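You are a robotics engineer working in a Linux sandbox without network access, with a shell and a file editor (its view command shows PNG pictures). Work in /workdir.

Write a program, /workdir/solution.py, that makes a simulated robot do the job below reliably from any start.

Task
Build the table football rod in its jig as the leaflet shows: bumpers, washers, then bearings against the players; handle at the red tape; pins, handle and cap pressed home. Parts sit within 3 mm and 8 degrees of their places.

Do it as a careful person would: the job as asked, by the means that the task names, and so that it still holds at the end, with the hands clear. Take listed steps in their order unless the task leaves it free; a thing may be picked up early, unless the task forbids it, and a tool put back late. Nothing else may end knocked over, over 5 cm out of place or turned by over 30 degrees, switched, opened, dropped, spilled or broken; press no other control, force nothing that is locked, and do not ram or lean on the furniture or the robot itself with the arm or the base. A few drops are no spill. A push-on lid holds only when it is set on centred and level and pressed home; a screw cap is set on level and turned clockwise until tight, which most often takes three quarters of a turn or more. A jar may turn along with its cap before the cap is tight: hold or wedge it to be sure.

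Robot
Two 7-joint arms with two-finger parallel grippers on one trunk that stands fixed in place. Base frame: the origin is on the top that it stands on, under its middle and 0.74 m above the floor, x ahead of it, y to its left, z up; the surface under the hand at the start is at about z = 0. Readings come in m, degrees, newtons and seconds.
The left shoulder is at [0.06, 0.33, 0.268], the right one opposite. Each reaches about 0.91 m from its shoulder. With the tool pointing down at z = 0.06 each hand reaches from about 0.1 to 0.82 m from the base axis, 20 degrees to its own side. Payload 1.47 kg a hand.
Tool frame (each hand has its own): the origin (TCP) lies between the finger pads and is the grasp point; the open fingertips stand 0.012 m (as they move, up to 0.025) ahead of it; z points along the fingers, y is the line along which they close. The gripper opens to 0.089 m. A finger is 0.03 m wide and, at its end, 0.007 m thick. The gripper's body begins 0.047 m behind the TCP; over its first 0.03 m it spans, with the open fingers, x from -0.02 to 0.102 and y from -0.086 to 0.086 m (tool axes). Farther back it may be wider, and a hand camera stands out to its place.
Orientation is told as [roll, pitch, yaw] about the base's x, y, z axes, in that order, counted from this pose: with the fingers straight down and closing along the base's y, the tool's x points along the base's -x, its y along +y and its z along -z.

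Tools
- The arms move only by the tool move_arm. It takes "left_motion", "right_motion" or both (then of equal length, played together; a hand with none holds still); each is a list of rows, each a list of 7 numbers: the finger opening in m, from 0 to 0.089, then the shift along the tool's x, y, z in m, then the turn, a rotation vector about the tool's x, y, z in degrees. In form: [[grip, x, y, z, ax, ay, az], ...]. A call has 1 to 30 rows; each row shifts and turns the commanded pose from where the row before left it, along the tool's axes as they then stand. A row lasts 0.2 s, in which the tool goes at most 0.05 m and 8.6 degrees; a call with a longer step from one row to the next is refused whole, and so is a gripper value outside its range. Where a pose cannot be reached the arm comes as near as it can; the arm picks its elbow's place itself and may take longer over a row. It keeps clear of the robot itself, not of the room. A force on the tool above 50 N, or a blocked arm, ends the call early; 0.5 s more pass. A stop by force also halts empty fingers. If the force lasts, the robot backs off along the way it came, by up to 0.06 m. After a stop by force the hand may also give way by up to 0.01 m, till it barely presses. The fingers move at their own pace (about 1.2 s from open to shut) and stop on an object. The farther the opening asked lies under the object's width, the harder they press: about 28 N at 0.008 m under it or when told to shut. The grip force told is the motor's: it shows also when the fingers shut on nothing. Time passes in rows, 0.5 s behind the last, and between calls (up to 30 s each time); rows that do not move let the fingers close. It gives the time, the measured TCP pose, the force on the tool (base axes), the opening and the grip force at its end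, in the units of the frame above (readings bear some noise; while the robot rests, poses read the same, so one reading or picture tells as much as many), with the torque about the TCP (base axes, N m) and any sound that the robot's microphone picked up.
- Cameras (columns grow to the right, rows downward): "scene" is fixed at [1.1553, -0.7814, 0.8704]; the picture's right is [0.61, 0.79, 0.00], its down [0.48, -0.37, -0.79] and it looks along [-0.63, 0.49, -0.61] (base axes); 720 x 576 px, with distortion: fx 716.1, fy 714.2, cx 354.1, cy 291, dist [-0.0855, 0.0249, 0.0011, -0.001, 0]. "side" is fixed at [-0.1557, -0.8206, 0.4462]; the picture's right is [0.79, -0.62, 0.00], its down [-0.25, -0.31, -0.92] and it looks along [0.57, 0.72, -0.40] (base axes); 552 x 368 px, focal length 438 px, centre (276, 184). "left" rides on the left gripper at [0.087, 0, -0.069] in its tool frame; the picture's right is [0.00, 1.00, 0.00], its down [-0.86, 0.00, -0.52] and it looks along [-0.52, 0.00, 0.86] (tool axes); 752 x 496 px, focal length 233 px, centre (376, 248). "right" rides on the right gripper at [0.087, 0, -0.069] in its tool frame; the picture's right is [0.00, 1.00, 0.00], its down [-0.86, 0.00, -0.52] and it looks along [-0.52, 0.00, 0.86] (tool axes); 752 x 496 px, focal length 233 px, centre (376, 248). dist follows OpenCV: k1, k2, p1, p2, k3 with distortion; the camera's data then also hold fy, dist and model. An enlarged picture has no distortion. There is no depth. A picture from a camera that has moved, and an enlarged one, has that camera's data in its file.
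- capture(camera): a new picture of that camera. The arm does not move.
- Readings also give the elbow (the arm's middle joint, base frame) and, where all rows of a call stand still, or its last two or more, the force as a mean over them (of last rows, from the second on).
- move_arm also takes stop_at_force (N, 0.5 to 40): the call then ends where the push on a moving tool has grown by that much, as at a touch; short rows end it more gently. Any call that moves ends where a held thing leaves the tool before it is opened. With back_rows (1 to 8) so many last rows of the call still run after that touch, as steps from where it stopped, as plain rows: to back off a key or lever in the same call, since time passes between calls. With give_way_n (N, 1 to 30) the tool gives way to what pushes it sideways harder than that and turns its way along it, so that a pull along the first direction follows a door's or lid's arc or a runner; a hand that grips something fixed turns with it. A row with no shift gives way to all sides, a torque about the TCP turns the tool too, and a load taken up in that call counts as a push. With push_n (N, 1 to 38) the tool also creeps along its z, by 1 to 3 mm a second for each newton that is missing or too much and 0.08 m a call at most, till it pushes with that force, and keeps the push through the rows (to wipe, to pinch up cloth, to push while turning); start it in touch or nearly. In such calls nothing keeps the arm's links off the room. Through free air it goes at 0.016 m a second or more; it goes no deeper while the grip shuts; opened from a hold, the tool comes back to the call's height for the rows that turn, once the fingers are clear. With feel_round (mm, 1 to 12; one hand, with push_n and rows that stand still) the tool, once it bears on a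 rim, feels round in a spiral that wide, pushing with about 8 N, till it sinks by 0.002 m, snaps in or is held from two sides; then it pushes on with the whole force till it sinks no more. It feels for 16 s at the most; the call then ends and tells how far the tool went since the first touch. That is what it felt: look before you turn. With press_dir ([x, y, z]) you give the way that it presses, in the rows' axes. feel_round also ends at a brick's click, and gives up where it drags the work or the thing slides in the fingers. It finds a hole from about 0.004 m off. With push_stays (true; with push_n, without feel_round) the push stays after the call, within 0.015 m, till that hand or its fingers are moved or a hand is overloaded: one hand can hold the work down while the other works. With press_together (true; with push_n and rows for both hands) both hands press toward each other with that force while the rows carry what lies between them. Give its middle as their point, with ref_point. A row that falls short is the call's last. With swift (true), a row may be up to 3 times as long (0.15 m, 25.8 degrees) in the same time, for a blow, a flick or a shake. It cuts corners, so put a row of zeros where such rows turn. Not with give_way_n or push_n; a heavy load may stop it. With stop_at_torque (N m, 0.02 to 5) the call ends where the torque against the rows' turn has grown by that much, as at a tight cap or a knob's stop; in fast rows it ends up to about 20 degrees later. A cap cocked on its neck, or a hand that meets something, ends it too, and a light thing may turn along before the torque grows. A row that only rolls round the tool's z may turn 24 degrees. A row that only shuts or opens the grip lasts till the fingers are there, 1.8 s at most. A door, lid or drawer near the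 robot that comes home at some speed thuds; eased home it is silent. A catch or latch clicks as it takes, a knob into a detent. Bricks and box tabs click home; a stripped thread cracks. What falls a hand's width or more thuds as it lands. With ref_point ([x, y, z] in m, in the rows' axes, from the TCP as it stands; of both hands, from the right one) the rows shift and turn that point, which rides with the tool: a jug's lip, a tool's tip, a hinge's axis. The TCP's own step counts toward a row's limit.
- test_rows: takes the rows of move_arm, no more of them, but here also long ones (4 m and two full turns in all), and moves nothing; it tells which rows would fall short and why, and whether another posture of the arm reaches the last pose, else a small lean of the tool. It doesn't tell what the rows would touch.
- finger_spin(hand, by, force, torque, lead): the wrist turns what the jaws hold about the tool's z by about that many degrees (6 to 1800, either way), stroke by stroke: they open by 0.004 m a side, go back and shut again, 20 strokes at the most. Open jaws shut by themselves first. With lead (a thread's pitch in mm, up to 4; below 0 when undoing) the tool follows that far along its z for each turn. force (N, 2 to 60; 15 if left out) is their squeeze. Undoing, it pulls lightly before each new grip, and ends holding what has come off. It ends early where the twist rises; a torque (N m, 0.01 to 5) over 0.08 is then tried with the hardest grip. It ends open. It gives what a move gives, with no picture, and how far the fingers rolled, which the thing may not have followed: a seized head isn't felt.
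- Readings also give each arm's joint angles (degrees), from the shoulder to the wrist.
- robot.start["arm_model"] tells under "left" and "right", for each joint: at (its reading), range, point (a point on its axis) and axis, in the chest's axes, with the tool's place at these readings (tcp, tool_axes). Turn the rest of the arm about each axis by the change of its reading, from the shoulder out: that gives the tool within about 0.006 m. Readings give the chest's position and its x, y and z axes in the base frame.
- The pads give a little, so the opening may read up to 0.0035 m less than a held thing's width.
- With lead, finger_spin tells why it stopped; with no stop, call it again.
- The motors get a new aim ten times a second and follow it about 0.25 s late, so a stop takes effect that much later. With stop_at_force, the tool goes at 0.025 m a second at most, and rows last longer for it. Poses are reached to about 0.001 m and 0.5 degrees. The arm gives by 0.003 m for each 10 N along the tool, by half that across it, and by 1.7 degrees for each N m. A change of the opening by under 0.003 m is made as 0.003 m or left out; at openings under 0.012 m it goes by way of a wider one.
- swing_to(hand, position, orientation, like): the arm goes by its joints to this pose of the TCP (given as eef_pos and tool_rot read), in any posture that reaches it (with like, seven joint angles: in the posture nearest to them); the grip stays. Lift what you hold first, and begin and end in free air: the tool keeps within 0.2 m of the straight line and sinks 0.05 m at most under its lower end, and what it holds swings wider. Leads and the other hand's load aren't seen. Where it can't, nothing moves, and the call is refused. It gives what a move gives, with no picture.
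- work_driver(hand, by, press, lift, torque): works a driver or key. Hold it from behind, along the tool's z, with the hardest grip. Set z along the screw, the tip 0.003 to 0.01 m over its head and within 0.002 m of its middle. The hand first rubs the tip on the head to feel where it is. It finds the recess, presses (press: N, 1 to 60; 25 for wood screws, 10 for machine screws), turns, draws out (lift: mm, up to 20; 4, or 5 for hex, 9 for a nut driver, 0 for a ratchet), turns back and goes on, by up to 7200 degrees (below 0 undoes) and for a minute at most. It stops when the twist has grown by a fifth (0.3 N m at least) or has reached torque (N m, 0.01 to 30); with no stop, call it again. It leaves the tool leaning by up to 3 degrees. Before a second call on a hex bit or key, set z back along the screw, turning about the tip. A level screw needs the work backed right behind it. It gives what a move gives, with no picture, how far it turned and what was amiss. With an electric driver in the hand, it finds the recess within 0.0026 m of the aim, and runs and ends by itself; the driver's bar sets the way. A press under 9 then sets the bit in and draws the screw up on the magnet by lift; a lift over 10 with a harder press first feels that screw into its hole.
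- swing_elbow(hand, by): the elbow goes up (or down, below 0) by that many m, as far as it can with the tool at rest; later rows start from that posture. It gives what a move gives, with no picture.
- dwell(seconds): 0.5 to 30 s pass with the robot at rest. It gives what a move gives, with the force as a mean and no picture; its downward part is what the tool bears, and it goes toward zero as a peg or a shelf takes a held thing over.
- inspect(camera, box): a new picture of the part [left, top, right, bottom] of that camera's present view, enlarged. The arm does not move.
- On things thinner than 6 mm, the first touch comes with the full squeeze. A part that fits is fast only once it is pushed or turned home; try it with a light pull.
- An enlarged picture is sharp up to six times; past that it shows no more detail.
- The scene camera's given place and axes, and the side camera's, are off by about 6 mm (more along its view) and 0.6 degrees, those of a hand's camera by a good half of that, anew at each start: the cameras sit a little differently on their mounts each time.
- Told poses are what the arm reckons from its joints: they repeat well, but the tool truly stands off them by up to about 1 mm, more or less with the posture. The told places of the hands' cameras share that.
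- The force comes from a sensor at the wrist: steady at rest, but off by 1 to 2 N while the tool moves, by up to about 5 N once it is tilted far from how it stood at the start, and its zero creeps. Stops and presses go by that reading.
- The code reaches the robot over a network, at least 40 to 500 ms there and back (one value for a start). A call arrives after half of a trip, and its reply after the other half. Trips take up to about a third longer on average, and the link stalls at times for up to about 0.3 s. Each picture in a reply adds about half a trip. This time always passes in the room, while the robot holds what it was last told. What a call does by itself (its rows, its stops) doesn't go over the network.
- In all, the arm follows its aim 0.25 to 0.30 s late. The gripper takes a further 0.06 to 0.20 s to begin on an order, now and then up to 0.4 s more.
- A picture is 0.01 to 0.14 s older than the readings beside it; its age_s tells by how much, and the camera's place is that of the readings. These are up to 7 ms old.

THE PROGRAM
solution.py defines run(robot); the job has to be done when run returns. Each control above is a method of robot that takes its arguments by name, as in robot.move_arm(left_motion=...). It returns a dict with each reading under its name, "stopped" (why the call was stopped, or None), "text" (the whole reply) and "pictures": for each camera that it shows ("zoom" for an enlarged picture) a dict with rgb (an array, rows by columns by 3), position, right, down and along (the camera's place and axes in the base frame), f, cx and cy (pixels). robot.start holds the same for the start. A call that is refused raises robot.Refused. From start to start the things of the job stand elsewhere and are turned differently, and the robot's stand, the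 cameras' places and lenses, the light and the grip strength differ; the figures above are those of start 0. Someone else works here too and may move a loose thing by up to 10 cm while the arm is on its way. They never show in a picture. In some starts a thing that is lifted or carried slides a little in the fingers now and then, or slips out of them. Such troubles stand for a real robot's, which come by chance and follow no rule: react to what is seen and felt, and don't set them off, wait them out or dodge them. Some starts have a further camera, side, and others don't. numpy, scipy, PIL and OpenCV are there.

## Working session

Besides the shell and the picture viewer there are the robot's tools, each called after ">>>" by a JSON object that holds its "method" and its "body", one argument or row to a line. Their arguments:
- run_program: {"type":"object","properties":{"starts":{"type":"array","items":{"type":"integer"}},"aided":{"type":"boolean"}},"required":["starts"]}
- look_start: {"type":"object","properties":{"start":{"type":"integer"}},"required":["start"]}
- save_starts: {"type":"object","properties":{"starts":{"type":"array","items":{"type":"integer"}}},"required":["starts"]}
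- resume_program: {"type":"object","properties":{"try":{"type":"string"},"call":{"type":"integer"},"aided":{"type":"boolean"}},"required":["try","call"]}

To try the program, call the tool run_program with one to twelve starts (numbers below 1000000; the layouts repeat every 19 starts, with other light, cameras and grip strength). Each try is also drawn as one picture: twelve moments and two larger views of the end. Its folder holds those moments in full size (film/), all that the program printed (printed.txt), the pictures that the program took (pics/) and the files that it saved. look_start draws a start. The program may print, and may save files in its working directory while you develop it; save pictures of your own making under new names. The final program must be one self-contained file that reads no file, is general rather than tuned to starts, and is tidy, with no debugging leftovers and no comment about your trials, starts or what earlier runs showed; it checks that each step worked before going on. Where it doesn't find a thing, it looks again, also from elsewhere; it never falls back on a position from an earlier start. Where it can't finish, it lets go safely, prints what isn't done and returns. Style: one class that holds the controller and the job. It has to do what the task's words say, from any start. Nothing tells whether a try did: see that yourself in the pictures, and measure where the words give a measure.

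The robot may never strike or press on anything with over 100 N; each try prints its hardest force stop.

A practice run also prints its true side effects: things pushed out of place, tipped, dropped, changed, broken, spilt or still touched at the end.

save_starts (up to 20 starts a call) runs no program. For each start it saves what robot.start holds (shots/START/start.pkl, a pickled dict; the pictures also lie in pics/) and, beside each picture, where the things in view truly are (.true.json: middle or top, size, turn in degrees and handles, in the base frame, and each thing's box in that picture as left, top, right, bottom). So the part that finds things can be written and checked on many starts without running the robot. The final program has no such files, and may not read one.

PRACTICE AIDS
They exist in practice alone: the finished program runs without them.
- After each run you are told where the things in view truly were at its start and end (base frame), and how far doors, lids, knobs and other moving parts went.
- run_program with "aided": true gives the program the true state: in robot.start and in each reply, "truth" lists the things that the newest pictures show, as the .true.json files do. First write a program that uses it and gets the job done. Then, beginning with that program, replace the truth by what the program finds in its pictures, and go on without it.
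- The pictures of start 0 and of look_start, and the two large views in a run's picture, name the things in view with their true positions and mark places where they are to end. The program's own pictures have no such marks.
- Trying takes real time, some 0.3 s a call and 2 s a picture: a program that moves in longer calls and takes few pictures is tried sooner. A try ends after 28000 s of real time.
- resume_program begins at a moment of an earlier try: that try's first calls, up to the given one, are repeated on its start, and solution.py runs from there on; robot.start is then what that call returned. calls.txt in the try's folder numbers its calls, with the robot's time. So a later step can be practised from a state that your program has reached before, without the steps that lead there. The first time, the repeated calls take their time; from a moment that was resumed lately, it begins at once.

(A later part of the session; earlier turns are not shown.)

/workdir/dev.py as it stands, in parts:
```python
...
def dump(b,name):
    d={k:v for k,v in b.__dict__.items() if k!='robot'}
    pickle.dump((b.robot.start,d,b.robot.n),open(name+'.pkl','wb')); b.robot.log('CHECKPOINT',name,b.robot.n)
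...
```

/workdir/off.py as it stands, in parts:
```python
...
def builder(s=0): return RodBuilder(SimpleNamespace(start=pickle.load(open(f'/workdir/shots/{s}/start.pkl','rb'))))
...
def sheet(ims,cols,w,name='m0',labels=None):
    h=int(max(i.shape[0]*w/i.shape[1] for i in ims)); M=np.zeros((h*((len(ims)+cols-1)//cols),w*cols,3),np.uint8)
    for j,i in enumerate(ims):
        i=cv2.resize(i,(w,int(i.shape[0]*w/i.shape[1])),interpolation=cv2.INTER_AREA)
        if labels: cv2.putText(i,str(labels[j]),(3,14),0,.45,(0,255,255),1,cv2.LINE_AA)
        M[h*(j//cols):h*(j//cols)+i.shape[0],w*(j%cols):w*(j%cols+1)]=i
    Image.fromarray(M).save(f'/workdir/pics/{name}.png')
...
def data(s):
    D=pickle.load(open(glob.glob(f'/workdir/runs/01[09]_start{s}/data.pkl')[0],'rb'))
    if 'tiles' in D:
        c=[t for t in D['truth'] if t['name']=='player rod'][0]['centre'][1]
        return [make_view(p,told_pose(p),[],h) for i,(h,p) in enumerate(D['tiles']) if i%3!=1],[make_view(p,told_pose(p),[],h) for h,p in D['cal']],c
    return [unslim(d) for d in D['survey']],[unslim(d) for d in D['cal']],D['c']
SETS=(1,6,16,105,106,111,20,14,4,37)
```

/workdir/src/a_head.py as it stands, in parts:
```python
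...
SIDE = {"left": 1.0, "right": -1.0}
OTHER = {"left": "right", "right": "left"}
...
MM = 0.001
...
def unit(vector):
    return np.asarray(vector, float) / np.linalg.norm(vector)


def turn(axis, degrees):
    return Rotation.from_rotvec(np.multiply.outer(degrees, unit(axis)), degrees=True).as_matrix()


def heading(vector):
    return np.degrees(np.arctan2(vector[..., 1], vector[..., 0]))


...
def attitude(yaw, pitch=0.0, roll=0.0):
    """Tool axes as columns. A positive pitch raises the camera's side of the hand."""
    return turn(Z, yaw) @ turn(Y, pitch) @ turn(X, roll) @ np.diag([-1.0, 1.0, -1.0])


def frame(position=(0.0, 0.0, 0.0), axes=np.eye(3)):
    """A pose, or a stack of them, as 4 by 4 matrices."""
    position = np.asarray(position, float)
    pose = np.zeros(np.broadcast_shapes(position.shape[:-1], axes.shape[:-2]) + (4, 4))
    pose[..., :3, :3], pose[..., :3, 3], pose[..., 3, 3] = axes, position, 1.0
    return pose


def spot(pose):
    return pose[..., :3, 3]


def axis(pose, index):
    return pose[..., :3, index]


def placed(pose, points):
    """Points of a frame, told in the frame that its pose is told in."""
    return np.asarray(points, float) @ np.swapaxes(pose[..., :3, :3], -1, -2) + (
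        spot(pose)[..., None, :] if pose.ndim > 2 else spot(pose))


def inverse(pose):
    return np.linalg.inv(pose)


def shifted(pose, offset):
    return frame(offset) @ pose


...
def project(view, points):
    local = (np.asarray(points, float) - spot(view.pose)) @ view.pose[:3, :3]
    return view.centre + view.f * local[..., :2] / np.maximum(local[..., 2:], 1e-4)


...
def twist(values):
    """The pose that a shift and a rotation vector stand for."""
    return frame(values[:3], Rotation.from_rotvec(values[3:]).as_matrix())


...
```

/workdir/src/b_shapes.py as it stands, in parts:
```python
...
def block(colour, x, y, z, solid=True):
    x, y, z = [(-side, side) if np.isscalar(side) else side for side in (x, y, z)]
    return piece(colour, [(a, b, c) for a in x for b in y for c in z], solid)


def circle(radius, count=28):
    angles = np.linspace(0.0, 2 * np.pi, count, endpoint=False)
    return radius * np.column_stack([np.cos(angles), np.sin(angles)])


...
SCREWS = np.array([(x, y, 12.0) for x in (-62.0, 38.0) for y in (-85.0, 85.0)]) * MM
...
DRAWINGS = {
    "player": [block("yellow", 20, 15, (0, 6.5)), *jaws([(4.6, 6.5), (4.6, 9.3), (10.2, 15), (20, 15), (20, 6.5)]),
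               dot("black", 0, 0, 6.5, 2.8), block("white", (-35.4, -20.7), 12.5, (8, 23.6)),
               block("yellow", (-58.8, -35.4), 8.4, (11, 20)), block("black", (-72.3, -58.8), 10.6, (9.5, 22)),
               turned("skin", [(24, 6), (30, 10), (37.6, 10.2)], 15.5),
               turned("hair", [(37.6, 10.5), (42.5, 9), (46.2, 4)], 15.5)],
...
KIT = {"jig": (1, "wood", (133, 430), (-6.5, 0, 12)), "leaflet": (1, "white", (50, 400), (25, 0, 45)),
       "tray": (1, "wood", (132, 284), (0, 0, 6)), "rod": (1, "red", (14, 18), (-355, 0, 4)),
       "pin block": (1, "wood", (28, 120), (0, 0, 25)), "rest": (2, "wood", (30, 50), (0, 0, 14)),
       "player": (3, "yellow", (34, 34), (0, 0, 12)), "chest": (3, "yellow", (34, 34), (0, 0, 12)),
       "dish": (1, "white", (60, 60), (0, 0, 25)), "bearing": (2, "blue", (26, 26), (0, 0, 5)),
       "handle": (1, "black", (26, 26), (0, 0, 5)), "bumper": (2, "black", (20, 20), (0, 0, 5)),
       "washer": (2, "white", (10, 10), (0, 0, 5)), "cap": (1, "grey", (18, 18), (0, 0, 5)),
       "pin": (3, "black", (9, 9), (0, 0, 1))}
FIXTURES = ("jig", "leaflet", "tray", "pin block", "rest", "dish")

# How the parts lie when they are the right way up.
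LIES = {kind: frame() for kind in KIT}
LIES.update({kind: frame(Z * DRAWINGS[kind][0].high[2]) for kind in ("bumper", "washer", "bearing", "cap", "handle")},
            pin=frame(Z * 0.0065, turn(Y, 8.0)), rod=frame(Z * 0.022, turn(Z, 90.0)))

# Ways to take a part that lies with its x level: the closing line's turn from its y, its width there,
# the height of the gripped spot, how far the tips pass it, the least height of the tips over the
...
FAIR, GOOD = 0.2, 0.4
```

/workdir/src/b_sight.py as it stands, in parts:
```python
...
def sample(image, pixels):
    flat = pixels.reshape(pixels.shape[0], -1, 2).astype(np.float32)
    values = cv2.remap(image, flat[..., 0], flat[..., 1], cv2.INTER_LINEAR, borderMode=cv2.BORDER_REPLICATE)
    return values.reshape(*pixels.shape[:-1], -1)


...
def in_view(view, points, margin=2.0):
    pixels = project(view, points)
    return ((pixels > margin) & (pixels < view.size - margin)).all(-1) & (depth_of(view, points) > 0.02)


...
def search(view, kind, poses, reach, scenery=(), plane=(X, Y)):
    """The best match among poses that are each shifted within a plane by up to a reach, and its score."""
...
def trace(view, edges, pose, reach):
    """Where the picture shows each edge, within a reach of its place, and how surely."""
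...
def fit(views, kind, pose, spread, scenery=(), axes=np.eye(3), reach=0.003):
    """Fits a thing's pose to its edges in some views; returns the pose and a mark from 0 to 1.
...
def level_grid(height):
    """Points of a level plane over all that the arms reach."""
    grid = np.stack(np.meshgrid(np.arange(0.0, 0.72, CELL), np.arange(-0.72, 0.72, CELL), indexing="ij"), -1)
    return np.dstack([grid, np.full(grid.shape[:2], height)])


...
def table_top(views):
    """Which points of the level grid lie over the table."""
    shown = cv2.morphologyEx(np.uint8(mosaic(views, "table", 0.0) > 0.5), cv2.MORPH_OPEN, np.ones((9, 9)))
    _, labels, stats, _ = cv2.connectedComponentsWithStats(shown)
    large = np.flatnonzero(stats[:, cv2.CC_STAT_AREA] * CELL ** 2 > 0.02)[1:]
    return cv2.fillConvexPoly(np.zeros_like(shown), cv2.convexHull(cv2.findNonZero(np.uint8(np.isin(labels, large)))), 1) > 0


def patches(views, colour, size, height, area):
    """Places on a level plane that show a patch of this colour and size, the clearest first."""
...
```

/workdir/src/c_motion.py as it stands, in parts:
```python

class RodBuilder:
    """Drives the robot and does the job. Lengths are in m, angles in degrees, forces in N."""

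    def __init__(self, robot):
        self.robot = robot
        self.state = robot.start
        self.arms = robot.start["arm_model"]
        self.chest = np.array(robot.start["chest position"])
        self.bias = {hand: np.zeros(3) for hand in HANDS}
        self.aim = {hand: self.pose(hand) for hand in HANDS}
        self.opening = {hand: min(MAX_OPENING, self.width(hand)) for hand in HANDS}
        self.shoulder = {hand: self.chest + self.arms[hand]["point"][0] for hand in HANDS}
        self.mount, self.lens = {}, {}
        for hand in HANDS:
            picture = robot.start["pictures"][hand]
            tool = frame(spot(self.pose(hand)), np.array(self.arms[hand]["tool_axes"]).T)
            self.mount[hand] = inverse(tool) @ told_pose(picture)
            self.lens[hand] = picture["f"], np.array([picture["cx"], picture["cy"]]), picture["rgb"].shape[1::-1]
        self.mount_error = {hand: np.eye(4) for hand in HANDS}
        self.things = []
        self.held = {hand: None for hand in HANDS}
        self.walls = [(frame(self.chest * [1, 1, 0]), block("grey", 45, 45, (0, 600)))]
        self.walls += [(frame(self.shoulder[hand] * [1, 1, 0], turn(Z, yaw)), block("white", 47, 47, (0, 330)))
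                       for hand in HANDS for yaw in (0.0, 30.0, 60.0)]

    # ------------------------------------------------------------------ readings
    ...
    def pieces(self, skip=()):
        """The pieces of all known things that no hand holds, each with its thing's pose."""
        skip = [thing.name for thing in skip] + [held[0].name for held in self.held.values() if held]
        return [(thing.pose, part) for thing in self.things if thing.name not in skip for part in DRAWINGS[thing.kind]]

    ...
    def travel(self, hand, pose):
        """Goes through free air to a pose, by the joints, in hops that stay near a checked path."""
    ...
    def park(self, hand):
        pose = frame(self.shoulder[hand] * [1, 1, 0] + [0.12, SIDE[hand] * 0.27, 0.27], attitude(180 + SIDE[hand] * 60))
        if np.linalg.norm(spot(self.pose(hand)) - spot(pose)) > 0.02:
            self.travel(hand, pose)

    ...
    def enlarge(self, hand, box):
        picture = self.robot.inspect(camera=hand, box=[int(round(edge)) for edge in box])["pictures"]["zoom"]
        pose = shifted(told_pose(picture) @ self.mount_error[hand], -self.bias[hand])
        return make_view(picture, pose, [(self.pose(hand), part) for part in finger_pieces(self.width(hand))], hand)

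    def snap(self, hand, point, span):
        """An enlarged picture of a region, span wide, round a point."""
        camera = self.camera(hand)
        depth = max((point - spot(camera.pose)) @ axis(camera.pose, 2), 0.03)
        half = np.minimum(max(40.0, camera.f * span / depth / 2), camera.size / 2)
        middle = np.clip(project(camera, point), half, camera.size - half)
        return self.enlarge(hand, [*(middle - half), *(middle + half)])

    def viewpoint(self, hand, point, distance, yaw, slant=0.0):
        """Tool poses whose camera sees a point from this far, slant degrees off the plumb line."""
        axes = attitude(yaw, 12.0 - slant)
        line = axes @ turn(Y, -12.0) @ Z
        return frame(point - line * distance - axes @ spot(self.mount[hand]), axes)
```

View /workdir/pics/m0.png

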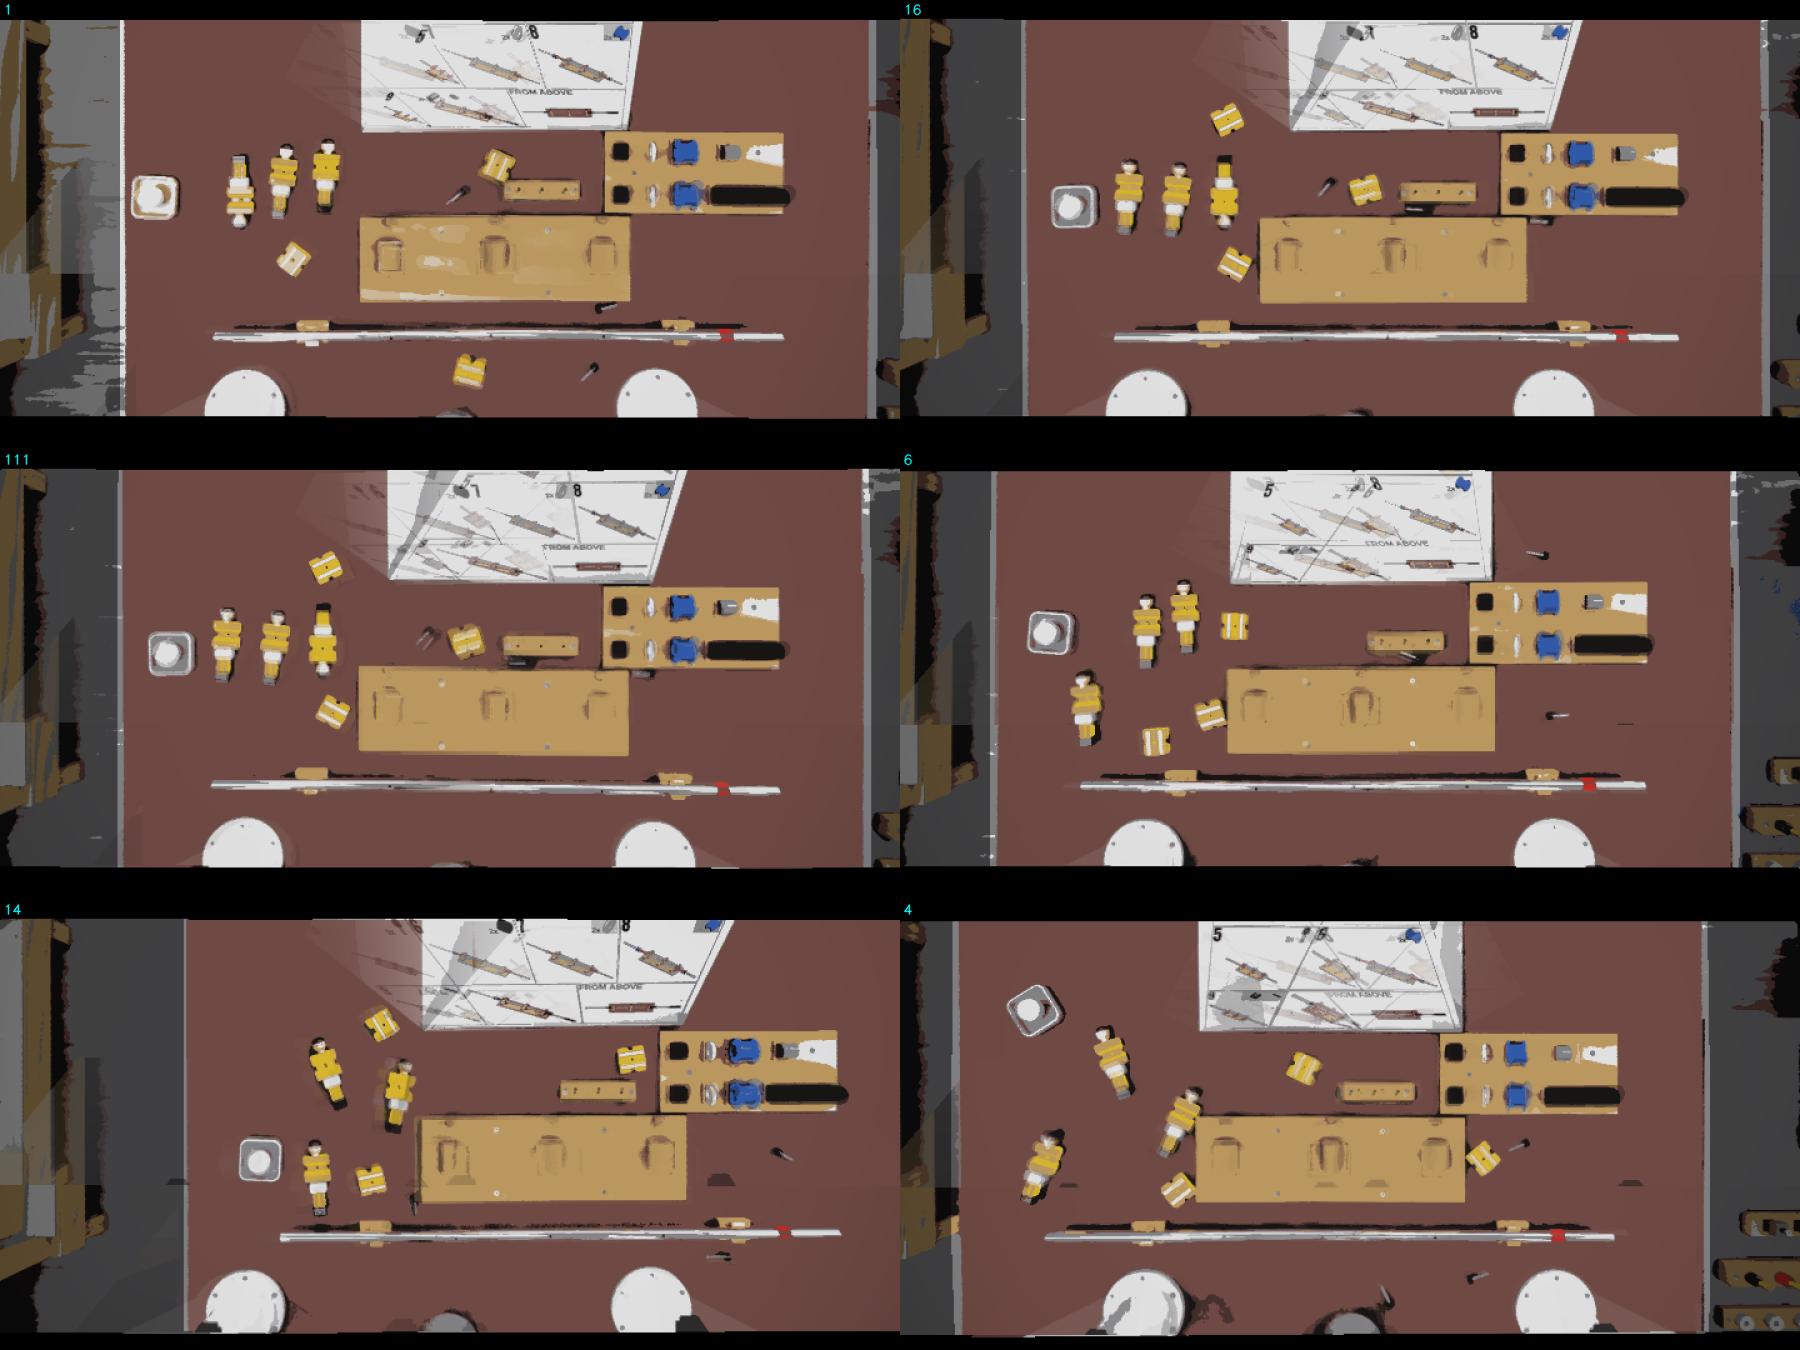

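```bash
cd /workdir && rm src/d_a_survey.py && cat > src/d_vision.py <<'E'

    def survey(self, stands=((0.42, 0.25, 12.0), (0.28, 0.18, 0.0))):
        """Pictures of the whole work top, taken by both hands from high up."""
        views = []
        for ahead, aside, pitch in stands:
            for hand in sorted(HANDS, key=lambda hand: SIDE[hand] * spot(self.pose(hand))[1]):
                self.travel(hand, frame([ahead, SIDE[hand] * aside, 0.30], attitude(180.0, pitch)))
            views += [self.enlarge(hand, [left, 0, left + 440, 290]) for hand in HANDS for left in (0, 312)]
        return views

    def screw_views(self, hand):
        """Pictures of the jig's screws from all round."""
        jig, views = self.all_of("jig")[0], []
        self.park(OTHER[hand])
        for along, yaw, slant, distance in ((0, 180, 0, 0.22), (1, 90, 25, 0.2), (-1, 90, -10, 0.2),
                                            (0, 180, 30, 0.27), (-1, 270, 25, 0.2), (1, 270, -10, 0.2)):
            point = placed(jig.pose, SCREWS.mean(0) + Y * along * SCREWS[:, 1].max())
            self.travel(hand, self.viewpoint(hand, point, distance, yaw, slant))
            views.append(self.snap(hand, point, 0.15 if along else 0.22))
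        return views

    def calibrate(self, views):
        """Finds the jig's place, how each camera sits on its hand and how far each arm is off."""
        jig, seen = self.all_of("jig")[0], []
        for view in views:
            for screw in SCREWS:
                pose = jig.pose @ frame(screw)
                if in_view(view, spot(pose), 25.0):
                    pose = search(view, "screw", [pose], 0.012)[0]
                    pose, mark = fit([view], "screw", pose, (3, 3, 0, 0, 0, 0), reach=0.002)
                    if mark > FAIR:
                        seen.append((view, screw, project(view, spot(pose))))
        if min(sum(view.hand == hand for view, _, _ in seen) for hand in HANDS) < 6:
            raise Trouble("the jig's screws were not seen")
        sigma = np.array([0.02, 0.02, 0, 0, 0, 0.03] + ([0.0035] * 3 + [0.007] * 3 + [0.0006, 0.0006, 0.001]) * 2)

        def unpack(values):
            jig_error, *errors = np.split(values * sigma, [6, 15])
            return (jig.pose @ twist(jig_error), {hand: twist(error[:6]) for hand, error in zip(HANDS, errors)},
                    {hand: error[6:] for hand, error in zip(HANDS, errors)})

        def misses(values):
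            pose, mount_error, bias = unpack(values)
            rows = [values]
            for view, screw, pixel in seen:
                local = placed(inverse(view.pose @ mount_error[view.hand]), placed(pose, screw) + bias[view.hand])
                rows.append((local[:2] - (pixel - view.centre) * local[2] / view.f) / 0.0003)
            return np.concatenate(rows)

        values = least_squares(misses, np.zeros(len(sigma)), loss="soft_l1", f_scale=2.0).x
        values = least_squares(misses, values, loss="cauchy", f_scale=2.5).x
        self.trace.append((len(seen), np.sort(np.abs(misses(values)[len(sigma):]))[[len(seen), -3, -1]] * 0.3))
        jig.pose, self.mount_error, self.bias = unpack(values)
        self.aim = {hand: shifted(self.aim[hand], -self.bias[hand]) for hand in HANDS}

    # ------------------------------------------------------------------ finding things

    def all_of(self, kind):
        return [thing for thing in self.things if thing.kind == kind]

    def scenery(self, point, reach, skip=()):
        """The known pieces round a point."""
        return [(pose, part) for pose, part in self.pieces(skip) if np.linalg.norm(gap_to(pose, part, point)) < reach]

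    def ground(self, point):
        """The height of the board or of the table under a point."""
        boards = [(thing.pose, DRAWINGS[thing.kind][0]) for thing in self.all_of("jig") + self.all_of("tray")]
        return max([0.0] + [part.high[2] for pose, part in boards if not gap_to(pose, part, point)[:2].any()])

    def taken(self, point, kind, skip):
        """Whether a patch at this point belongs to a thing that is known already."""
        skip = list(skip) + ([] if kind in FIXTURES else self.all_of("jig") + self.all_of("tray"))
        skip += self.all_of("rod") if kind == "rest" else []
        return any(np.linalg.norm(gap_to(pose, part, [*point[:2], placed(pose, (part.low + part.high) / 2)[2]])) < 0.002
                   for pose, part in self.walls + self.pieces(skip))

    def match(self, views, kind, place, skip=()):
        """Fits a thing to the patch at a place. Returns its pose and a mark."""
        span, step, reach = SWEEPS.get(kind, (180.0, 12.0, 0.0075))
        size = max(np.linalg.norm(part.corners, axis=1).max() for part in DRAWINGS[kind])
        lying = shifted(LIES[kind], -placed(LIES[kind], np.array(KIT[kind][3]) * MM) * [1, 1, 0])
        foot = frame([*place[:2], 0.0 if kind in FIXTURES else self.ground(place)])
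        scenery = self.scenery(spot(foot @ lying), size + 0.04, skip)

        def merit(view):
            line = unit(spot(view.pose) - place)
            shown = in_view(view, placed(foot @ lying, np.concatenate([part.corners for part in DRAWINGS[kind]])))
            return in_view(view, place, 20.0) * (0.1 + shown.mean()) * line[2] ** 2

        best = foot @ lying, 0.0
        for view in sorted(filter(merit, views), key=merit, reverse=True)[:2]:
            pose = search(view, kind, foot @ frame(axes=turn(Z, np.arange(-span, span, step))) @ lying, reach, scenery)[0]
            about = frame(spot(pose @ inverse(lying)))
            pose = search(view, kind, about @ frame(axes=turn(Z, np.array([0.0, -0.4, 0.4]) * step)) @ inverse(about) @ pose,
                          0.0045, scenery)[0]
            best = max(best, fit([view], kind, pose, (3, 3, 0, 0, 0, step / 2), scenery), key=lambda result: result[1])
            if best[1] > GOOD or best[1] < FAIR / 3:
                break
        return best

    def detect(self, views, kind, count, skip=()):
        """The poses of up to so many things of a kind that the views show, besides the known ones."""
        _, colour, size, place = KIT[kind]
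        height = placed(LIES[kind], np.array(place) * MM)[2] + (0.006 if kind in IN_TRAY else 0.0)
        peaks = (peak for peak in patches(views, colour, np.array(size) * MM, height, self.table)
                 if not self.taken(peak[1], kind, skip))
        found = []
        for _, (score, place) in zip(range(3 + 5 * count), peaks):
            if sum(rank > np.sqrt(score) * GOOD for rank, _ in found) >= count:
                break
            pose, mark = self.match(views, kind, place, skip)
            self.trace.append((kind, score, pose, mark))
            if mark > FAIR and not self.taken(placed(pose, np.array(KIT[kind][3]) * MM), kind, skip):
                found = sorted(found + [(np.sqrt(score) * mark, pose)], key=lambda entry: -entry[0])
                found = [(rank, pose) for index, (rank, pose) in enumerate(found) if not any(
                    np.linalg.norm(spot(pose) - spot(other)) < max(size) * MM for _, other in found[:index])]
        return [pose for _, pose in found[:count]]

    def note(self, views, kinds):
        """Adds the things of these kinds that the views show and that are not known yet."""
        for kind in kinds:
            known = len(self.all_of(kind))
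            if known < KIT[kind][0]:
                for number, pose in enumerate(self.detect(views, kind, KIT[kind][0] - known), known + 1):
                    self.things.append(SimpleNamespace(name=f"{kind} {number}", kind=kind, pose=pose))
E
python3 - <<'E'
s=open('/workdir/src/b_shapes.py').read()
s=s.replace('''"rest", "dish")
''','''"rest", "dish")
IN_TRAY = ("bumper", "washer", "bearing", "cap", "handle")

# For the larger things, the turns that are tried (to either side, and their step) and the shifts (m).
SWEEPS = {"jig": (12.0, 1.5, 0.02), "leaflet": (12.0, 3.0, 0.04), "tray": (12.0, 2.0, 0.02), "rod": (6.0, 0.5, 0.006),
          "pin block": (12.0, 4.0, 0.012), "rest": (6.0, 6.0, 0.01), "dish": (45.0, 10.0, 0.01),
          "handle": (180.0, 10.0, 0.02)}
''').replace('for kind in ("bumper", "washer", "bearing", "cap", "handle")},','for kind in IN_TRAY},')
s=s.replace('"handle": (1, "black", (26, 26), (0, 0, 5))','"handle": (1, "black", (110, 110), (0, 0, 5))')
s=s.replace('''def circle(''','''def gap_to(pose, part, point):
    """From the box round a piece to a point, in the piece's axes."""
    local = (point - spot(pose)) @ pose[:3, :3]
    return local - np.clip(local, part.low, part.high)


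def circle(''')
open('/workdir/src/b_shapes.py','w').write(s)
s=open('/workdir/src/c_motion.py').read()
s=s.replace('''

class RodBuilder:''','''

class Trouble(Exception):
    """A step that could not be done."""


class RodBuilder:''')
s=s.replace('''turn(Z, yaw)), block("white", 47, 47, (0, 330)))
                       for hand in HANDS for yaw in (0.0, 30.0, 60.0)]
''','''turn(Z, yaw)), block("white", half, half, (0, top)))
                       for hand in HANDS for yaw in (0.0, 30.0, 60.0) for half, top in ((45, 330), (52, 12))]
''')
open('/workdir/src/c_motion.py','w').write(s)
E
cat > t7.py <<'E'
exec(open('/workdir/off.py').read())
def go(s,show=()):
    views,cal,c=data(s); b=builder(s%19); b.trace=[]; t0=time.time()
    b.table=table_top(views); out=[]
    def note(kinds):
        for kind in kinds:
            b.trace=[]; b.note(views,[kind]); n=KIT[kind][0]
            ms=[(m,sc) for k,sc,p,m in b.trace if any(t.pose is p for t in b.things)]; bad=[(m,sc) for k,sc,p,m in b.trace if not any(np.linalg.norm(spot(t.pose)-spot(p))<.01 for t in b.all_of(kind))]
            out.append('%s%s %s%s'%(kind[:4],'!!' if len(ms)<n else '',','.join('%d'%(m*100) for m,_ in ms),'(x%d)'%(max(bad)[0]*100) if bad else ''))
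            if kind in show: print(kind,' '.join('(%d,%d)%.2f/%.2f'%(*(spot(p)[:2]*1e3),sc,m) for k,sc,p,m in b.trace))
    note(['jig','leaflet']); b.trace=[]; b.calibrate(cal); j=b.all_of('jig')[0].pose
    print(s,'cal',b.trace[0][0],b.trace[0][1].round(2),'jig',((spot(j)-[.31,c,0])*1e3).round(1),round(heading(axis(j,0)),2),'bias',*[(b.bias[h]*1e3).round(1) for h in HANDS])
    for v in views: v.pose=shifted(v.pose@b.mount_error[v.hand],-b.bias[v.hand])
    note([k for k in KIT if k not in('jig','leaflet')]); print('   ',' '.join(out),'%.0fs'%(time.time()-t0))
    return b,views
def plan_pic(b,views):
    g=level_grid(.01); T=np.zeros(g.shape[:2]+(3,)); W=np.zeros(g.shape[:2])
    for v in views:
        r=g-spot(v.pose); w=in_view(v,g)*r[...,2]**2/(r**2).sum(-1); k=w>W; T[k]=sample(v.smooth,project(v,g))[k]; W[k]=w[k]
    im=cv2.resize(T.astype(np.uint8),None,fx=2,fy=2)
    for t in b.things:
        for p in DRAWINGS[t.kind]:
            q=(placed(t.pose,p.corners)[:,1::-1]+[.72,0])/.001
            cv2.polylines(im,[np.round(cv2.convexHull(q.astype(np.float32))).astype(np.int32)],True,(0,255,0) if t.kind!='pin' else (0,255,255),1)
    return np.ascontiguousarray(im[::-1,::-1][30:-40,120:-120])
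if __name__=='__main__':
    S=[int(a) for a in sys.argv[1].split(',')] if sys.argv[1]!='all' else SETS; ims=[]
    for s in S:
        b,views=go(s,sys.argv[2:]); ims.append(plan_pic(b,views)); pickle.dump((b.robot.start,{k:v for k,v in b.__dict__.items() if k not in('robot','trace')},0),open(f'/tmp/found{s}.pkl','wb'))
    sheet(ims,2,950,labels=S)
E
python3 t7.py all
```

```text
1 cal 32 [0.12 0.51 0.69] jig [-0.8 -0.2  0. ] -0.0 bias [0.3 0.2 0.4] [-0.3 -0.2  1.2]
    jig 62 leaf 75(x36) tray 56 rod 59 pin  47 rest 62,60 play 58,45,45(x22) ches!! 50,42(x14) dish 30 bear 61,60 hand 69 bump 82,80 wash 73,71(x17) cap 57 pin 84,68,76 13s
6 cal 32 [0.15 0.4  0.54] jig [0.2 0.6 0. ] 0.06 bias [ 0.  -0.1  0.1] [-0.   0.1  0.8]
    jig 53 leaf 58(x20) tray 51 rod 61 pin  48 rest 62,57 play 49,47,59(x26) ches 51,52,28(x21) dish 34 bear 61,60 hand 67 bump 72,83 wash 79,80(x21) cap 57(x12) pin 76,74,45(x43) 16s
16 cal 32 [0.12 0.37 0.46] jig [-0.2  0.5  0. ] 0.08 bias [0.  0.  0.2] [-0.1 -0.   0.4]
    jig 67 leaf 66(x23) tray 58 rod 57 pin  50 rest 62,59 play 54,45,47 ches 50,35,54 dish 33 bear 61,59 hand 64 bump 78,75 wash 72,69(x66) cap 57 pin 77,78,52(x0) 13s
105 cal 32 [0.11 0.37 0.65] jig [ 0.1 -0.4  0. ] 0.04 bias [ 0.   0.1 -0.1] [-0.  -0.1  0.8]
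    jig 75 leaf 82 tray 57 rod 55 pin  47 rest 35,60(x29) play 53,56,52(x23) ches!! 52,54 dish 30 bear 59,57 hand 61 bump 82,76 wash 69,57(x27) cap 49 pin 67,71,53(x42) 14s
106 cal 32 [0.13 0.35 0.4 ] jig [0.1 0.3 0. ] 0.02 bias [ 0.  -0.1  0.3] [-0.   0.1  0.7]
    jig 48 leaf 58(x35) tray 57 rod 58 pin  45 rest 62,38(x29) play 54,47,51(x18) ches 52,53,40 dish 33(x54) bear 59,59 hand 62 bump 75,73 wash 79,74(x20) cap 55(x0) pin 71,69,72(x0) 14s
111 cal 32 [0.11 0.41 0.81] jig [ 0.3 -0.1  0. ] 0.01 bias [0.2 0.2 0.1] [-0.2 -0.2  0.1]
    jig 72 leaf 85(x16) tray 52 rod 60 pin  51 rest 53,61 play 56,45,47 ches 52,39,50 dish 37 bear 58,57 hand 56 bump 69,68 wash 71,71(x13) cap 56(x25) pin 76,75,39(x38) 13s
20 cal 32 [0.14 0.32 0.38] jig [-0.2 -0.5  0. ] 0.03 bias [-0.1  0.1  0.3] [ 0.1 -0.1  0.3]
    jig 62 leaf 71(x0) tray 58 rod 61 pin  46 rest 51,48(x26) play 54,43,43 ches!! 48(x13) dish 33 bear 59,55 hand 59 bump 72,72 wash 72,68(x19) cap 55(x0) pin 77,69,80(x47) 12s
14 cal 32 [0.13 0.45 0.46] jig [0.1 0.6 0. ] -0.15 bias [ 0.3 -0.1  0.2] [-0.3  0.1  0.2]
    jig 49 leaf 76 tray 56 rod 57 pin  50 rest 62,61 play 61,62,53 ches 51,53,59 dish 42(x56) bear 64,60 hand 74 bump 84,78 wash 39,38(x37) cap 50 pin 80,72,77(x42) 14s
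4 cal 32 [0.12 0.42 0.49] jig [-0.1  1.   0. ] 0.12 bias [ 0.6  0.2 -0.2] [-0.6 -0.2  0.9]
    jig 55 leaf 61(x28) tray 55 rod 60 pin  48 rest 57,63 play 45,48,55(x21) ches 57,44,28 dish 28 bear 61,61 hand 71 bump 70,85 wash 78,37(x40) cap 56 pin 83,80,49(x34) 13s
37 cal 32 [0.11 0.47 0.55] jig [-0.6  0.1  0. ] -0.08 bias [ 0.1 -0.   0.1] [-0.1  0.   0.8]
    jig 55 leaf 60 tray 56 rod 59 pin  44 rest 61,60(x35) play 60,61,56 ches 55,58,62 dish 32 bear 65,62 hand 73 bump 83,74 wash 28,24(x6) cap 47 pin 77,77,42(x37) 12s
```

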